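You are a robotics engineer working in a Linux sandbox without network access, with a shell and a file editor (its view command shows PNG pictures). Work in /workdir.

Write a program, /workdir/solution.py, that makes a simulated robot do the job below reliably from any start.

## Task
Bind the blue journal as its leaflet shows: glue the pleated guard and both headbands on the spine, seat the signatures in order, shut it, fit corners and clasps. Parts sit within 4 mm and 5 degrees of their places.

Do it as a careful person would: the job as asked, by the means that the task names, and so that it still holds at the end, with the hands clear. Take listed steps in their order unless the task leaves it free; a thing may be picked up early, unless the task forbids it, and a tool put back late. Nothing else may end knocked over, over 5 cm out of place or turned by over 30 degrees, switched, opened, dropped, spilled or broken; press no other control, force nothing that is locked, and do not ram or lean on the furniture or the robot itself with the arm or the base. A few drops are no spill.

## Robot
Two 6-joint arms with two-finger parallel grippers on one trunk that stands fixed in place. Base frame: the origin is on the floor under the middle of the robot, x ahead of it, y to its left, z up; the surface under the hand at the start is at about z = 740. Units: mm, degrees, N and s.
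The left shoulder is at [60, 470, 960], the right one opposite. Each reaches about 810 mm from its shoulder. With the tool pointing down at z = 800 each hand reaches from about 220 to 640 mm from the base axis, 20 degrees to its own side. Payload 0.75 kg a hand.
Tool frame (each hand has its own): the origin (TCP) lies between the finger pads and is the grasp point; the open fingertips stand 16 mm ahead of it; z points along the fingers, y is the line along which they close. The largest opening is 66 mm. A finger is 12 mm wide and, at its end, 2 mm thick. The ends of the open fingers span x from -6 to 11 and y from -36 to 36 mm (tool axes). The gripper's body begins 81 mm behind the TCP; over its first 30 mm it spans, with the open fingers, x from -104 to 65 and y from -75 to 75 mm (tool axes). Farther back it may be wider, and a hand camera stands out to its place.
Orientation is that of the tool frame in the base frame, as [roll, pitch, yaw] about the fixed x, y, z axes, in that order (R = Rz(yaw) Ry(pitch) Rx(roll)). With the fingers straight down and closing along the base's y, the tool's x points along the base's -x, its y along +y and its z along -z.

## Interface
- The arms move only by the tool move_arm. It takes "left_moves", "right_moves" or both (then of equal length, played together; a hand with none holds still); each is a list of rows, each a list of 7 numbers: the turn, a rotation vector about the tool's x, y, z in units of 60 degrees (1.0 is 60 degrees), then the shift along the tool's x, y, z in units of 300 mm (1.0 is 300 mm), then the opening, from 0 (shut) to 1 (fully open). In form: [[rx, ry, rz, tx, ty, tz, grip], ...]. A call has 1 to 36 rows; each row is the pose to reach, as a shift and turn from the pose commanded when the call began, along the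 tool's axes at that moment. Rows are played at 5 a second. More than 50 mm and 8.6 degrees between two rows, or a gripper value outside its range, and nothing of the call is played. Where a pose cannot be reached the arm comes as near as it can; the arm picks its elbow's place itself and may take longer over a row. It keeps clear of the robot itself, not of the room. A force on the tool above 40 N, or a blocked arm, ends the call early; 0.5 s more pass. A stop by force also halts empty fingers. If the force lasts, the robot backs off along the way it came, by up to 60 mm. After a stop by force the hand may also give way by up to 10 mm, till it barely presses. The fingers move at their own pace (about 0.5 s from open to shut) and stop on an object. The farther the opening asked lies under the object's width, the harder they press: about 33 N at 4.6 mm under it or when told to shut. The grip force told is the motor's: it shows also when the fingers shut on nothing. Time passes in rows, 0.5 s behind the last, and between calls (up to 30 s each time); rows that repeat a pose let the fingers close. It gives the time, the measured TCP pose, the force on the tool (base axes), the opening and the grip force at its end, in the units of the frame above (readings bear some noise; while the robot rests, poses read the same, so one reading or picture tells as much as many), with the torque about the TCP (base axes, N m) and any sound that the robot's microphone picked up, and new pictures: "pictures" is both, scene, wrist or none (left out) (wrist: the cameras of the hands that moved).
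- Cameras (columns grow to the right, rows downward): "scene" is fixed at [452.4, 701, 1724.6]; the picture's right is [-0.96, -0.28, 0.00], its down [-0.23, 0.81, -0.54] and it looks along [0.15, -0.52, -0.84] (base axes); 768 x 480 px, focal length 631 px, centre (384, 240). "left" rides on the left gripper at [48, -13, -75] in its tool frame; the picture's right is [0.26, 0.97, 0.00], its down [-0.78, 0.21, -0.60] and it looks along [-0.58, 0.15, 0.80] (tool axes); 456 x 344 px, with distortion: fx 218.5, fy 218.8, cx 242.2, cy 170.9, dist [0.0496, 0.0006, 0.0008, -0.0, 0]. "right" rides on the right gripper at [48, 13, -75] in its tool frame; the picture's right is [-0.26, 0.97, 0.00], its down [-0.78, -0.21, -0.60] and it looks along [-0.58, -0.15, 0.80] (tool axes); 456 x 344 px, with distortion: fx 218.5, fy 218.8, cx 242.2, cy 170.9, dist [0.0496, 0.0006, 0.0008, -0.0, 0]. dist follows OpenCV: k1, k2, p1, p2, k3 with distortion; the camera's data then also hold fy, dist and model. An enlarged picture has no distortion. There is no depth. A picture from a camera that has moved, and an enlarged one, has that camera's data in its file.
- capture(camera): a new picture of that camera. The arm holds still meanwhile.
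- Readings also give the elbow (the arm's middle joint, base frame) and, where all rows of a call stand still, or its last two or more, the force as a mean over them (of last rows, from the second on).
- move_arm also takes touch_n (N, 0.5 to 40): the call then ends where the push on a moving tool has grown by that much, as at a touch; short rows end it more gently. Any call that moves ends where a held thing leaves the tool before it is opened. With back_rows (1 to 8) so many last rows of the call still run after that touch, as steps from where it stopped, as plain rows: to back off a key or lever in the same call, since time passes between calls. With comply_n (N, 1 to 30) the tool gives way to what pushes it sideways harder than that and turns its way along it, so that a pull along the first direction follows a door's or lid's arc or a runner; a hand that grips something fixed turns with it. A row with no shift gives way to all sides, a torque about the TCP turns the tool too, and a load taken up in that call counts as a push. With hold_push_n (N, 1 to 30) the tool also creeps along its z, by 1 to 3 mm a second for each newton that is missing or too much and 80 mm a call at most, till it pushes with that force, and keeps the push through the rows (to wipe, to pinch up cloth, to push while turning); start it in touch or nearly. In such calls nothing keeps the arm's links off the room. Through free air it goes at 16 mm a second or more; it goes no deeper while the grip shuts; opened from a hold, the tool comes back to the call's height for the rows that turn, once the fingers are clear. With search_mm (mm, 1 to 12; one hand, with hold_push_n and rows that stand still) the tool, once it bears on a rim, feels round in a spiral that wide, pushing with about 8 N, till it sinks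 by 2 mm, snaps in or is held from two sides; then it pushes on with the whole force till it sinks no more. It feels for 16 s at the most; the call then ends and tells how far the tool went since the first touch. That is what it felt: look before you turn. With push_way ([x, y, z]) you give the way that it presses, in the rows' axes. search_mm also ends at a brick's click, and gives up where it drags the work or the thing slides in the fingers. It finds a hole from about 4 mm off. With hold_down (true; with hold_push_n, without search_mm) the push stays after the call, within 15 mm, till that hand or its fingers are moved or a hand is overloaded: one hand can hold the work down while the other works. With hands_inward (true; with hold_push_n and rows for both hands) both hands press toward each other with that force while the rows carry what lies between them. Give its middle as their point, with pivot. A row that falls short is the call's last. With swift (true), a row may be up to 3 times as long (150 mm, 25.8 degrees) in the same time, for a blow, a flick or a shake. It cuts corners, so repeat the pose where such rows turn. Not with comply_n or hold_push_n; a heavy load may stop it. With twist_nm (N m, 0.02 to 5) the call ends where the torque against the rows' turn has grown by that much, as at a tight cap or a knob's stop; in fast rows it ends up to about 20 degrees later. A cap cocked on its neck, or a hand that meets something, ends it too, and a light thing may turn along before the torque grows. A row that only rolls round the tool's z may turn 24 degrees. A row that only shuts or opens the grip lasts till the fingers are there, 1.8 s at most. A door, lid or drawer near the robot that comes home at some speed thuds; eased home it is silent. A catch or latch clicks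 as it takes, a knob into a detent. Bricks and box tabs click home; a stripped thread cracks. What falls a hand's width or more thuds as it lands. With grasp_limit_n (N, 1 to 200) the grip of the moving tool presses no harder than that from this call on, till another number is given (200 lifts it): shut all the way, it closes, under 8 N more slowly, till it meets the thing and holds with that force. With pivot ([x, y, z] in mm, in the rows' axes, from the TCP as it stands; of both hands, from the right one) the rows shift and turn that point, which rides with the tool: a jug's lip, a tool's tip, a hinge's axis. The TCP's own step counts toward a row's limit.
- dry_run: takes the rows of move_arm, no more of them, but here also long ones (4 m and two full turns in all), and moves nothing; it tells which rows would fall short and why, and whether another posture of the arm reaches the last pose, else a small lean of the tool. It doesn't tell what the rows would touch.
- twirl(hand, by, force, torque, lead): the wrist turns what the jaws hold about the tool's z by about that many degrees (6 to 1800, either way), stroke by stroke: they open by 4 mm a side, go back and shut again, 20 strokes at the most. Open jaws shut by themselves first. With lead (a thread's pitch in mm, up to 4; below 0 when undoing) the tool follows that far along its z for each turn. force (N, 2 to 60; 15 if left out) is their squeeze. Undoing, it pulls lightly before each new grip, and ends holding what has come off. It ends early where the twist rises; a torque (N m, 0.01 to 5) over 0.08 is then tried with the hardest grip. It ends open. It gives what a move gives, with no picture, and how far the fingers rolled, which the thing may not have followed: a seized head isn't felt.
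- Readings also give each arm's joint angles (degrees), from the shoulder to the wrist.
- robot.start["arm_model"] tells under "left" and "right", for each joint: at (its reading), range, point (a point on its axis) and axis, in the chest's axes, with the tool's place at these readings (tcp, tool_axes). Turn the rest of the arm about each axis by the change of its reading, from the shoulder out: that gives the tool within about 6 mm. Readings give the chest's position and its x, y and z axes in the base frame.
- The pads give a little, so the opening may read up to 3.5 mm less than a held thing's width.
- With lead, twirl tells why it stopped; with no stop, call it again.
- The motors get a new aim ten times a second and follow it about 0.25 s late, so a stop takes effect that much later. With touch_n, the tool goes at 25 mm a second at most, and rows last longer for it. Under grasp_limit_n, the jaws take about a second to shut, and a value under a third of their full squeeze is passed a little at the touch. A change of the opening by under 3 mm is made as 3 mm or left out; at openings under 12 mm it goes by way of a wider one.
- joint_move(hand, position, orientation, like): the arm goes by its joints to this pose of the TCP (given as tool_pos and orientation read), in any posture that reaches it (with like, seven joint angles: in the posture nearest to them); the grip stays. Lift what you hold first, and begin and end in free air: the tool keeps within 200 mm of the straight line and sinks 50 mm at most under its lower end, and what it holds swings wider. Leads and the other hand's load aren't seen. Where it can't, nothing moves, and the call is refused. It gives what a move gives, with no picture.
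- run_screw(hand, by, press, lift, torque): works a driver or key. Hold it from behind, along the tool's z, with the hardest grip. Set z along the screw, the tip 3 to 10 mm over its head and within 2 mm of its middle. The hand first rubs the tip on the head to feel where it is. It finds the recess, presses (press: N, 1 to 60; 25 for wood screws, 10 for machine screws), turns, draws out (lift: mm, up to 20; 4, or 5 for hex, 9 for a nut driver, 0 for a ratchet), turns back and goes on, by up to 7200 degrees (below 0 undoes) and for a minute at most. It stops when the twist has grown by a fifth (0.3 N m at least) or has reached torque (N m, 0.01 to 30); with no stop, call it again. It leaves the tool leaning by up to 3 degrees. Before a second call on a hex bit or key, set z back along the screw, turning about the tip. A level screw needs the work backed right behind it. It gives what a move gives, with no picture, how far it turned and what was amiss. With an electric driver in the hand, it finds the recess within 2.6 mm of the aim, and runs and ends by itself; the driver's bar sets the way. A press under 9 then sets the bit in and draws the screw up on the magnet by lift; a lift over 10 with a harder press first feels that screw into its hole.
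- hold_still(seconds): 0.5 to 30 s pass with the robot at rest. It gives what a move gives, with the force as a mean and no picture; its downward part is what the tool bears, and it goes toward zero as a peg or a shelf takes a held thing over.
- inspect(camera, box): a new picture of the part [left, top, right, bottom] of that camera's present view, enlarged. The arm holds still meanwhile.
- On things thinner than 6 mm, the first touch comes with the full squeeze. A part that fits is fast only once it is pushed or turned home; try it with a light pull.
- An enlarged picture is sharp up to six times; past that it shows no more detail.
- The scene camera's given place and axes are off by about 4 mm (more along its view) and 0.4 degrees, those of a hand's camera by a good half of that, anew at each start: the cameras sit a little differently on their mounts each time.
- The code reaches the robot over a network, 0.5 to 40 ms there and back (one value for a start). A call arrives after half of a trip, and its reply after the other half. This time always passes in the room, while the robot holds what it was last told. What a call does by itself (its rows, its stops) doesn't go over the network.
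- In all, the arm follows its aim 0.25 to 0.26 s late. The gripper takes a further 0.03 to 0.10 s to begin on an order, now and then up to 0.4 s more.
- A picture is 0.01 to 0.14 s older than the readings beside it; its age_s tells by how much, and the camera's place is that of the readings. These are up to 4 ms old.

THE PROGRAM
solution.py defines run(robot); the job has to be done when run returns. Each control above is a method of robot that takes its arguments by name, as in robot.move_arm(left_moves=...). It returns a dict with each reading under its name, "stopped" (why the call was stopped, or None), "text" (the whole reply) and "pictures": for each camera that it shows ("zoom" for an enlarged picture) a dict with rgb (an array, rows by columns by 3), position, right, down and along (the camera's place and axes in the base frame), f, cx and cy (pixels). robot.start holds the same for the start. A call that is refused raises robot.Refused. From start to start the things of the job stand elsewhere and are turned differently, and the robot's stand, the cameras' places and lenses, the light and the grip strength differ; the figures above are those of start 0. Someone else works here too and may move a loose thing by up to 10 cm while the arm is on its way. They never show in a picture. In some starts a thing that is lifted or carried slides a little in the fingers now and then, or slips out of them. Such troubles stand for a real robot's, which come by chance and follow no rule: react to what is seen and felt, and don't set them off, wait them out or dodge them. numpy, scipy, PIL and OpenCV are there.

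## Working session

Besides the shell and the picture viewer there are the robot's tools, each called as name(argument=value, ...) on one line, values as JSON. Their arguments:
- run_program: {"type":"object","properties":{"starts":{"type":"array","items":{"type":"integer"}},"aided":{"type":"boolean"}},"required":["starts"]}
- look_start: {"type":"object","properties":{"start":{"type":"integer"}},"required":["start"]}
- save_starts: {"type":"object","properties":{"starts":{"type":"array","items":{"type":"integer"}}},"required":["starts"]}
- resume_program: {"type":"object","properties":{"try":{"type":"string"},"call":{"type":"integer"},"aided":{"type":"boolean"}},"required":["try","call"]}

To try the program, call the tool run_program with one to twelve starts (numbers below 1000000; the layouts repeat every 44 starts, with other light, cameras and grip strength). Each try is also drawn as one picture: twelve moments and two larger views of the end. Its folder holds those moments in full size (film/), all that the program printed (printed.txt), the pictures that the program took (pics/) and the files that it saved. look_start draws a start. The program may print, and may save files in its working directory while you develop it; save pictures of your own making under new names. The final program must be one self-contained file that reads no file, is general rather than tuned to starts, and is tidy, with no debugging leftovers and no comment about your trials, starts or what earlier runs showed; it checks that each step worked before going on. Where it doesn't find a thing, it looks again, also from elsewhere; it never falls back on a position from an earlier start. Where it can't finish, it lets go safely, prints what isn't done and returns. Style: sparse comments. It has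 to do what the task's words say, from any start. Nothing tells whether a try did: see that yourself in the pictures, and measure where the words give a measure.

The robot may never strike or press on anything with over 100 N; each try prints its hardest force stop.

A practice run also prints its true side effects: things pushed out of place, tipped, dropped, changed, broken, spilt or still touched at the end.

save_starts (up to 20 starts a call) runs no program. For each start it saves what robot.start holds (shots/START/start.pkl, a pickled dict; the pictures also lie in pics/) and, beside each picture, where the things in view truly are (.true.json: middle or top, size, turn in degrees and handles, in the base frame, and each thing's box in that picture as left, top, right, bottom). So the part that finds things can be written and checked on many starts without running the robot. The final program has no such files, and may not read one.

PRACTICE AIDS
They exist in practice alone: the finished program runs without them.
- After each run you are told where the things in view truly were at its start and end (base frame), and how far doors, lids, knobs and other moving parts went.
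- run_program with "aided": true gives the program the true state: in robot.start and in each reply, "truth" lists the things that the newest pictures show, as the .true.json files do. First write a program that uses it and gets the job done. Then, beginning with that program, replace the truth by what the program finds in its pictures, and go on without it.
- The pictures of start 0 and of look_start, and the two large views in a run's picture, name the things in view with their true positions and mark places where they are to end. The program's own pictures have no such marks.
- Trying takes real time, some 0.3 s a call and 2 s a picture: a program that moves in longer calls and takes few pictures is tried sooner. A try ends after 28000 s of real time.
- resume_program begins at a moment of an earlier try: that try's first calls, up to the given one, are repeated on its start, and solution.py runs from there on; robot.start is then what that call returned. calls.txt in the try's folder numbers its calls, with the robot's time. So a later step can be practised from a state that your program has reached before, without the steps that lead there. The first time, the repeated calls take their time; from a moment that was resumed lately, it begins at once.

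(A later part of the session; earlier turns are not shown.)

View /workdir/v/bands085.png

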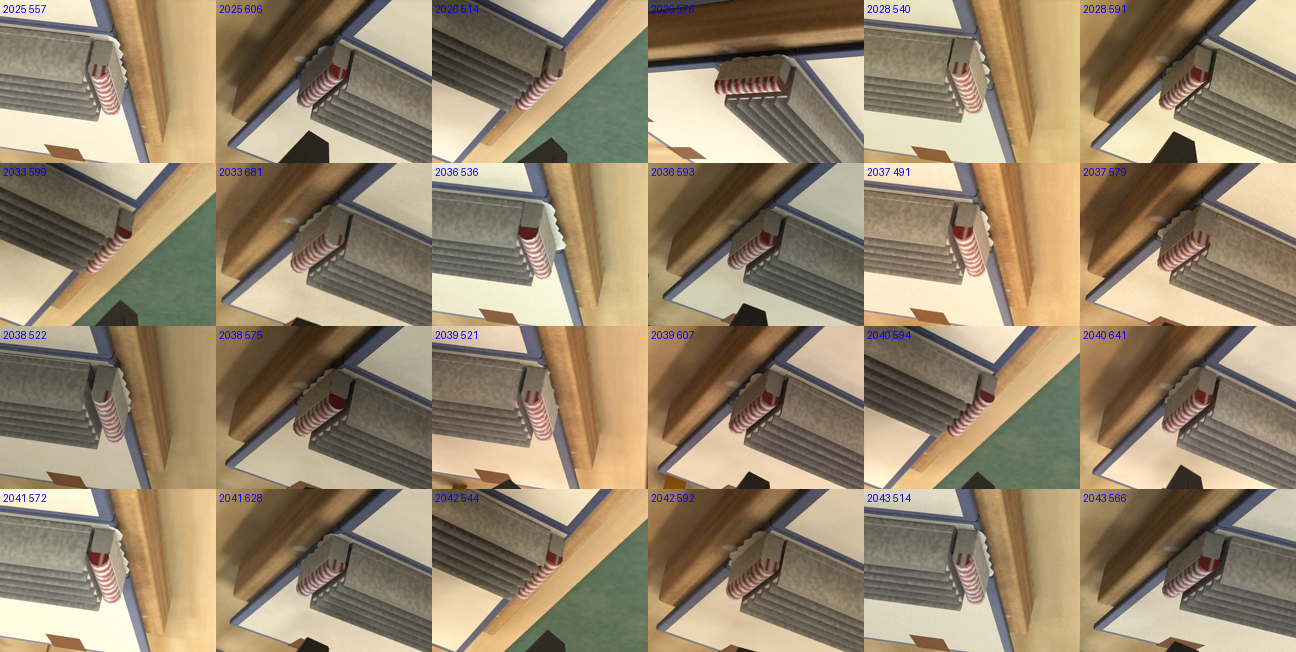

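```bash
cd /workdir && python3 mont.py 2 0.95 runs/085_start2038/pics/522_zoom.png runs/085_start2039/pics/521_zoom.png runs/085_start2038/pics/520_zoom.png runs/085_start2037/pics/491_zoom.png; cat runs/085_start2038/pics/522_zoom.json; echo; grep -n "^BAND\|^GUARD\|^SPINE" -A6 src/c_models.py | head -60; sed -n 1,60p src/b_fit.py; grep -n "^def refine" -A50 src/b_fit.py; sed -n 119,130p src/i_job.py
```

```text
{"position": [510.1, 245.5, 899.4], "right": [0.9586, -0.2062, -0.1964], "down": [0.1732, -0.1252, 0.9769], "along": [-0.226, -0.9705, -0.0843], "f": 1316.6, "cx": 235.2, "cy": 685.3, "age_s": 0.042}
58:SPINE = Shape([(box(85, 23, (-4, 0)), 'navy'), (box(83.4, 21.1, (0, 0.1)), 'lining')], 1)
59-FRONT, BACK = cover_shape(True), cover_shape(False)
60-SIGNATURES = {colour: signature_shape(colour) for colour in ORDER}
61:GUARD = Shape([(box(75.5, 18.7, (0, 2)), 'grey')] + [(box((73.7 * w, 75.5 * w), 18.7, (0, 15)), 'grey', 3) for w in (1, -1)]
62-              + [(prism([(y - 0.7, 0), (y + 0.7, 0), (y + 0.7, 15.2), (y, 19.2), (y - 0.7, 15.2)], 0, 75.5), 'grey')
63-                 for y in PITCH * (np.arange(6) - 2.5)])
64:BAND = Shape([(box(4, 17.9, (0.85, 11.35)), 'cloth'), (box(3.2, 17.2, (0, 1)), 'cloth', 0),
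65-              (prism([(x * w, z) for w in (1, -1) for x, z in ((4, 11.35), (4, 12), (3.24, 14.35), (1.24, 15.8))], 1, 18), 'stripe')]
66-             + [(box(3.99, (17.7 * w, 17.89 * w), (0.86, 11.3)), 'cloth', 1.5) for w in (1, -1)])
67-CLASP = Shape([(box(7.9, 28.9, (0, 1.4)), 'brass'), (drum((4.5, 4.5, 2.7), (1.4, 2.4, 4.4)), 'brass', 0)]
68-              + [(prism(np.array(leg) * [w, 1], 0, 7.9), 'brass') for w in (1, -1)
69-                 for leg in ([(28.9, 0), (27.5, 0), (27.5, -14.9), (28.9, -14.9)],
70-                             [(28.9, -14.9), (27.5, -14.9), (29.1, -19.3), (29.9, -19.3)])])


# ---------------------------------------------------------------- matching models to pictures

COLOUR = dict(cream=(232, 210, 180), lining=(215, 195, 170), navy=(58, 56, 95), brown=(140, 85, 58),
              green=(70, 125, 75), wood=(205, 160, 105), block=(190, 135, 85), mat=(85, 110, 85),
              grey=(115, 105, 95), steel=(135, 125, 115), brass=(205, 150, 35), black=(28, 25, 22),
              paper=(190, 165, 125), stripe=(200, 125, 115), cloth=(165, 145, 125), white=(225, 215, 205),
              cork=(165, 110, 65), red=(165, 45, 45), yellow=(195, 160, 45), blue=(45, 85, 150),
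              purple=(90, 50, 130))
STUFF = list(COLOUR)
TONE = np.array([[1 / 3, 1 / 3, 1 / 3], [0.6, 0.6, -1.2], [1.3, -1.3, 0]], np.float32)


def tone(rgb):
    """Log brightness, yellowness and redness."""
    return np.log(np.asarray(rgb, np.float32) + 14) @ TONE.T


STUFF_TONE = tone(list(COLOUR.values()))


class Shape:
    """A union of convex solids, each given as (points, stuff[, weight of its edges])."""

    def __init__(self, solids, step=0.5):
        planes, pts, dirs, order, weight, probes = [], [], [], [], [], []
        for solid in solids:
            corners, w = np.asarray(solid[0], float), solid[2] if len(solid) > 2 else 1.0
            hull = ConvexHull(corners)
            eq = hull.equations
            planes.append(eq[np.unique(eq.round(3) + 0.0, axis=0, return_index=True)[1]])
            for i, (tri, beside) in enumerate(zip(hull.simplices, hull.neighbors)):
                for k, j in enumerate(beside):
                    if j > i and eq[i, :3] @ eq[j, :3] < 0.999:
                        a, b = corners[np.delete(tri, k)]
                        length = np.linalg.norm(b - a)
                        probes.append(np.linspace(a, b, int(length / 2.5) + 2))
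                        n = max(int(length / step), 1) if w else 0
                        pts.append(a + np.outer((np.arange(n) + 0.5) / max(n, 1), b - a))
                        dirs.append(np.tile((b - a) / max(n, 1), (n, 1)))
                        order.append(np.arange(n) - n // 2)
                        weight.append(np.full(n, w))
        most = max(map(len, planes))
        self.planes = np.array([np.vstack([p] + [p[:1]] * (most - len(p))) for p in planes], np.float32)
        self.stuff = np.array([STUFF.index(s[1]) for s in solids])
        self.corners = np.vstack([s[0] for s in solids])
        self.low, self.high = self.corners.min(0), self.corners.max(0)
        self.boxes = np.array([(np.min(s[0], 0), np.max(s[0], 0)) for s in solids])
        self.pts, self.dirs, self.order, self.weight, self.probes = map(np.concatenate, (pts, dirs, order, weight, probes))
        self.middle, self.radius = (self.low + self.high) / 2, np.linalg.norm(self.high - self.low) / 2

    def distance(self, p, most):
        """How near the nearest of the points comes, up to most; below 0 it is inside."""
        p = p[((p > self.low - most) & (p < self.high + most)).all(1)]
        for planes, (low, high) in zip(self.planes, self.boxes) if len(p) else ():
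            outside = np.maximum(low - p, p - high)
            near = outside.max(1) < most
            if near.any():
                d = (p[near] @ planes[:, :3].T + planes[:, 3]).max(1)
356:def refine(views, bodies, world, priors, widths=(4, 2, 1.2), noise=0.7):
357-    """Fits the frames in priors {frame: (pose, covariance)}; gives their covariances and the edges found."""
358-    frames = list(priors)
359-    means = [T if f.parent is None else inv(f.parent.T) @ T for f, (T, _) in priors.items()]
360-    base = np.zeros((6 * len(frames),) * 2)
361-    for k, f in enumerate(frames):
362-        base[6 * k:6 * k + 6, 6 * k:6 * k + 6] = np.linalg.inv(priors[f][1] + 1e-8 * np.eye(6))
363-    info, edges = base, []
364-    for stage, width in enumerate(widths):
365-        if stage != 1 or width > 2.5:
366-            edges = outline(views, bodies, world)
367-            for e in edges:
368-                e.measure(int(2.5 * width + 3))
369-        for _ in range(4):
370-            pull = [gap_between(T if f.parent is None else f.parent.T @ T, f.T) for f, T in zip(frames, means)]
371-            info, push = base.copy(), base @ np.concatenate(pull)
372-            for e in edges:
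373-                off, trust = e.match(width)
374-                p = e.points()
375-                J = np.hstack([np.einsum('ij,ijk->ik', e.normal, e.view.motion(p, e.body, f)) for f in frames])
376-                w = trust * e.weight * min(e.spacing / 25, 1) / max(noise, width / 2) ** 2
377-                info += J.T @ (J * w[:, None])
378-                push += J.T @ (w * off)
379-            step = np.linalg.solve(info, push).reshape(-1, 6)
380-            for f, d in zip(frames, step):
381-                f.T = nudge(f.T, d)
382-    cov = np.linalg.inv(info)
383-    return Fit({f: cov[6 * k:6 * k + 6, 6 * k:6 * k + 6] for k, f in enumerate(frames)}, views, edges)
384-
385-
386-class Fit:
387-    def __init__(self, cov, views, edges):
388-        self.cov, self.views, self.edges = cov, views, edges
389-        self.lengths = np.array([(e.weight @ e.match(1.0)[1] * e.spacing, e.weight.sum() * e.spacing) for e in edges]).reshape(-1, 2)
390-
391-    def length(self, thing=None):
392-        """Pixels of edge that were found and that were expected, of a thing with all that rides on it, or of everything."""
393-        return self.lengths[[thing is None or e.body.rides(thing) for e in self.edges]].sum(0)
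394-
395-    def share(self, thing=None):
396-        found, expected = self.length(thing)
397-        return found / (expected + 1e-9)
            self.slide_back()
            self.tidy()
        raise Trouble('there is no way to take the part')

    def band_goals(self, way, up=0):
        """A headband stands against the guard's end."""
        x = 79.7 + max(way * sum(guard.local[0, 3] for guard in self.of(GUARD) if guard.parent is self.spine), 0)
        return [self.spine.T @ pose([way * x, 0, up]) @ turn for turn in (np.eye(4), HALF_TURN)]

    def guard_goals(self):
        return [self.spine.T, self.spine.T @ HALF_TURN]
```

View /workdir/v/m.png

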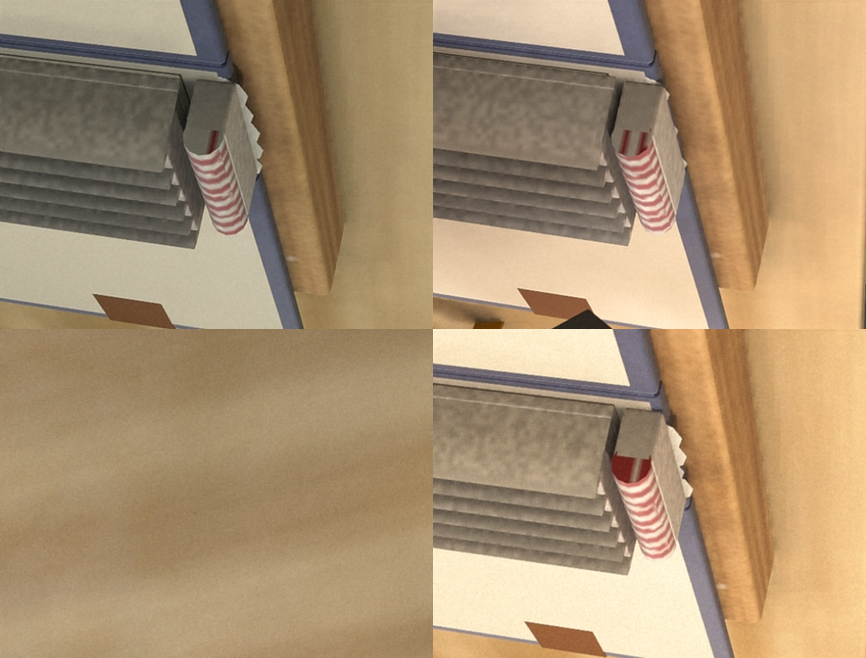

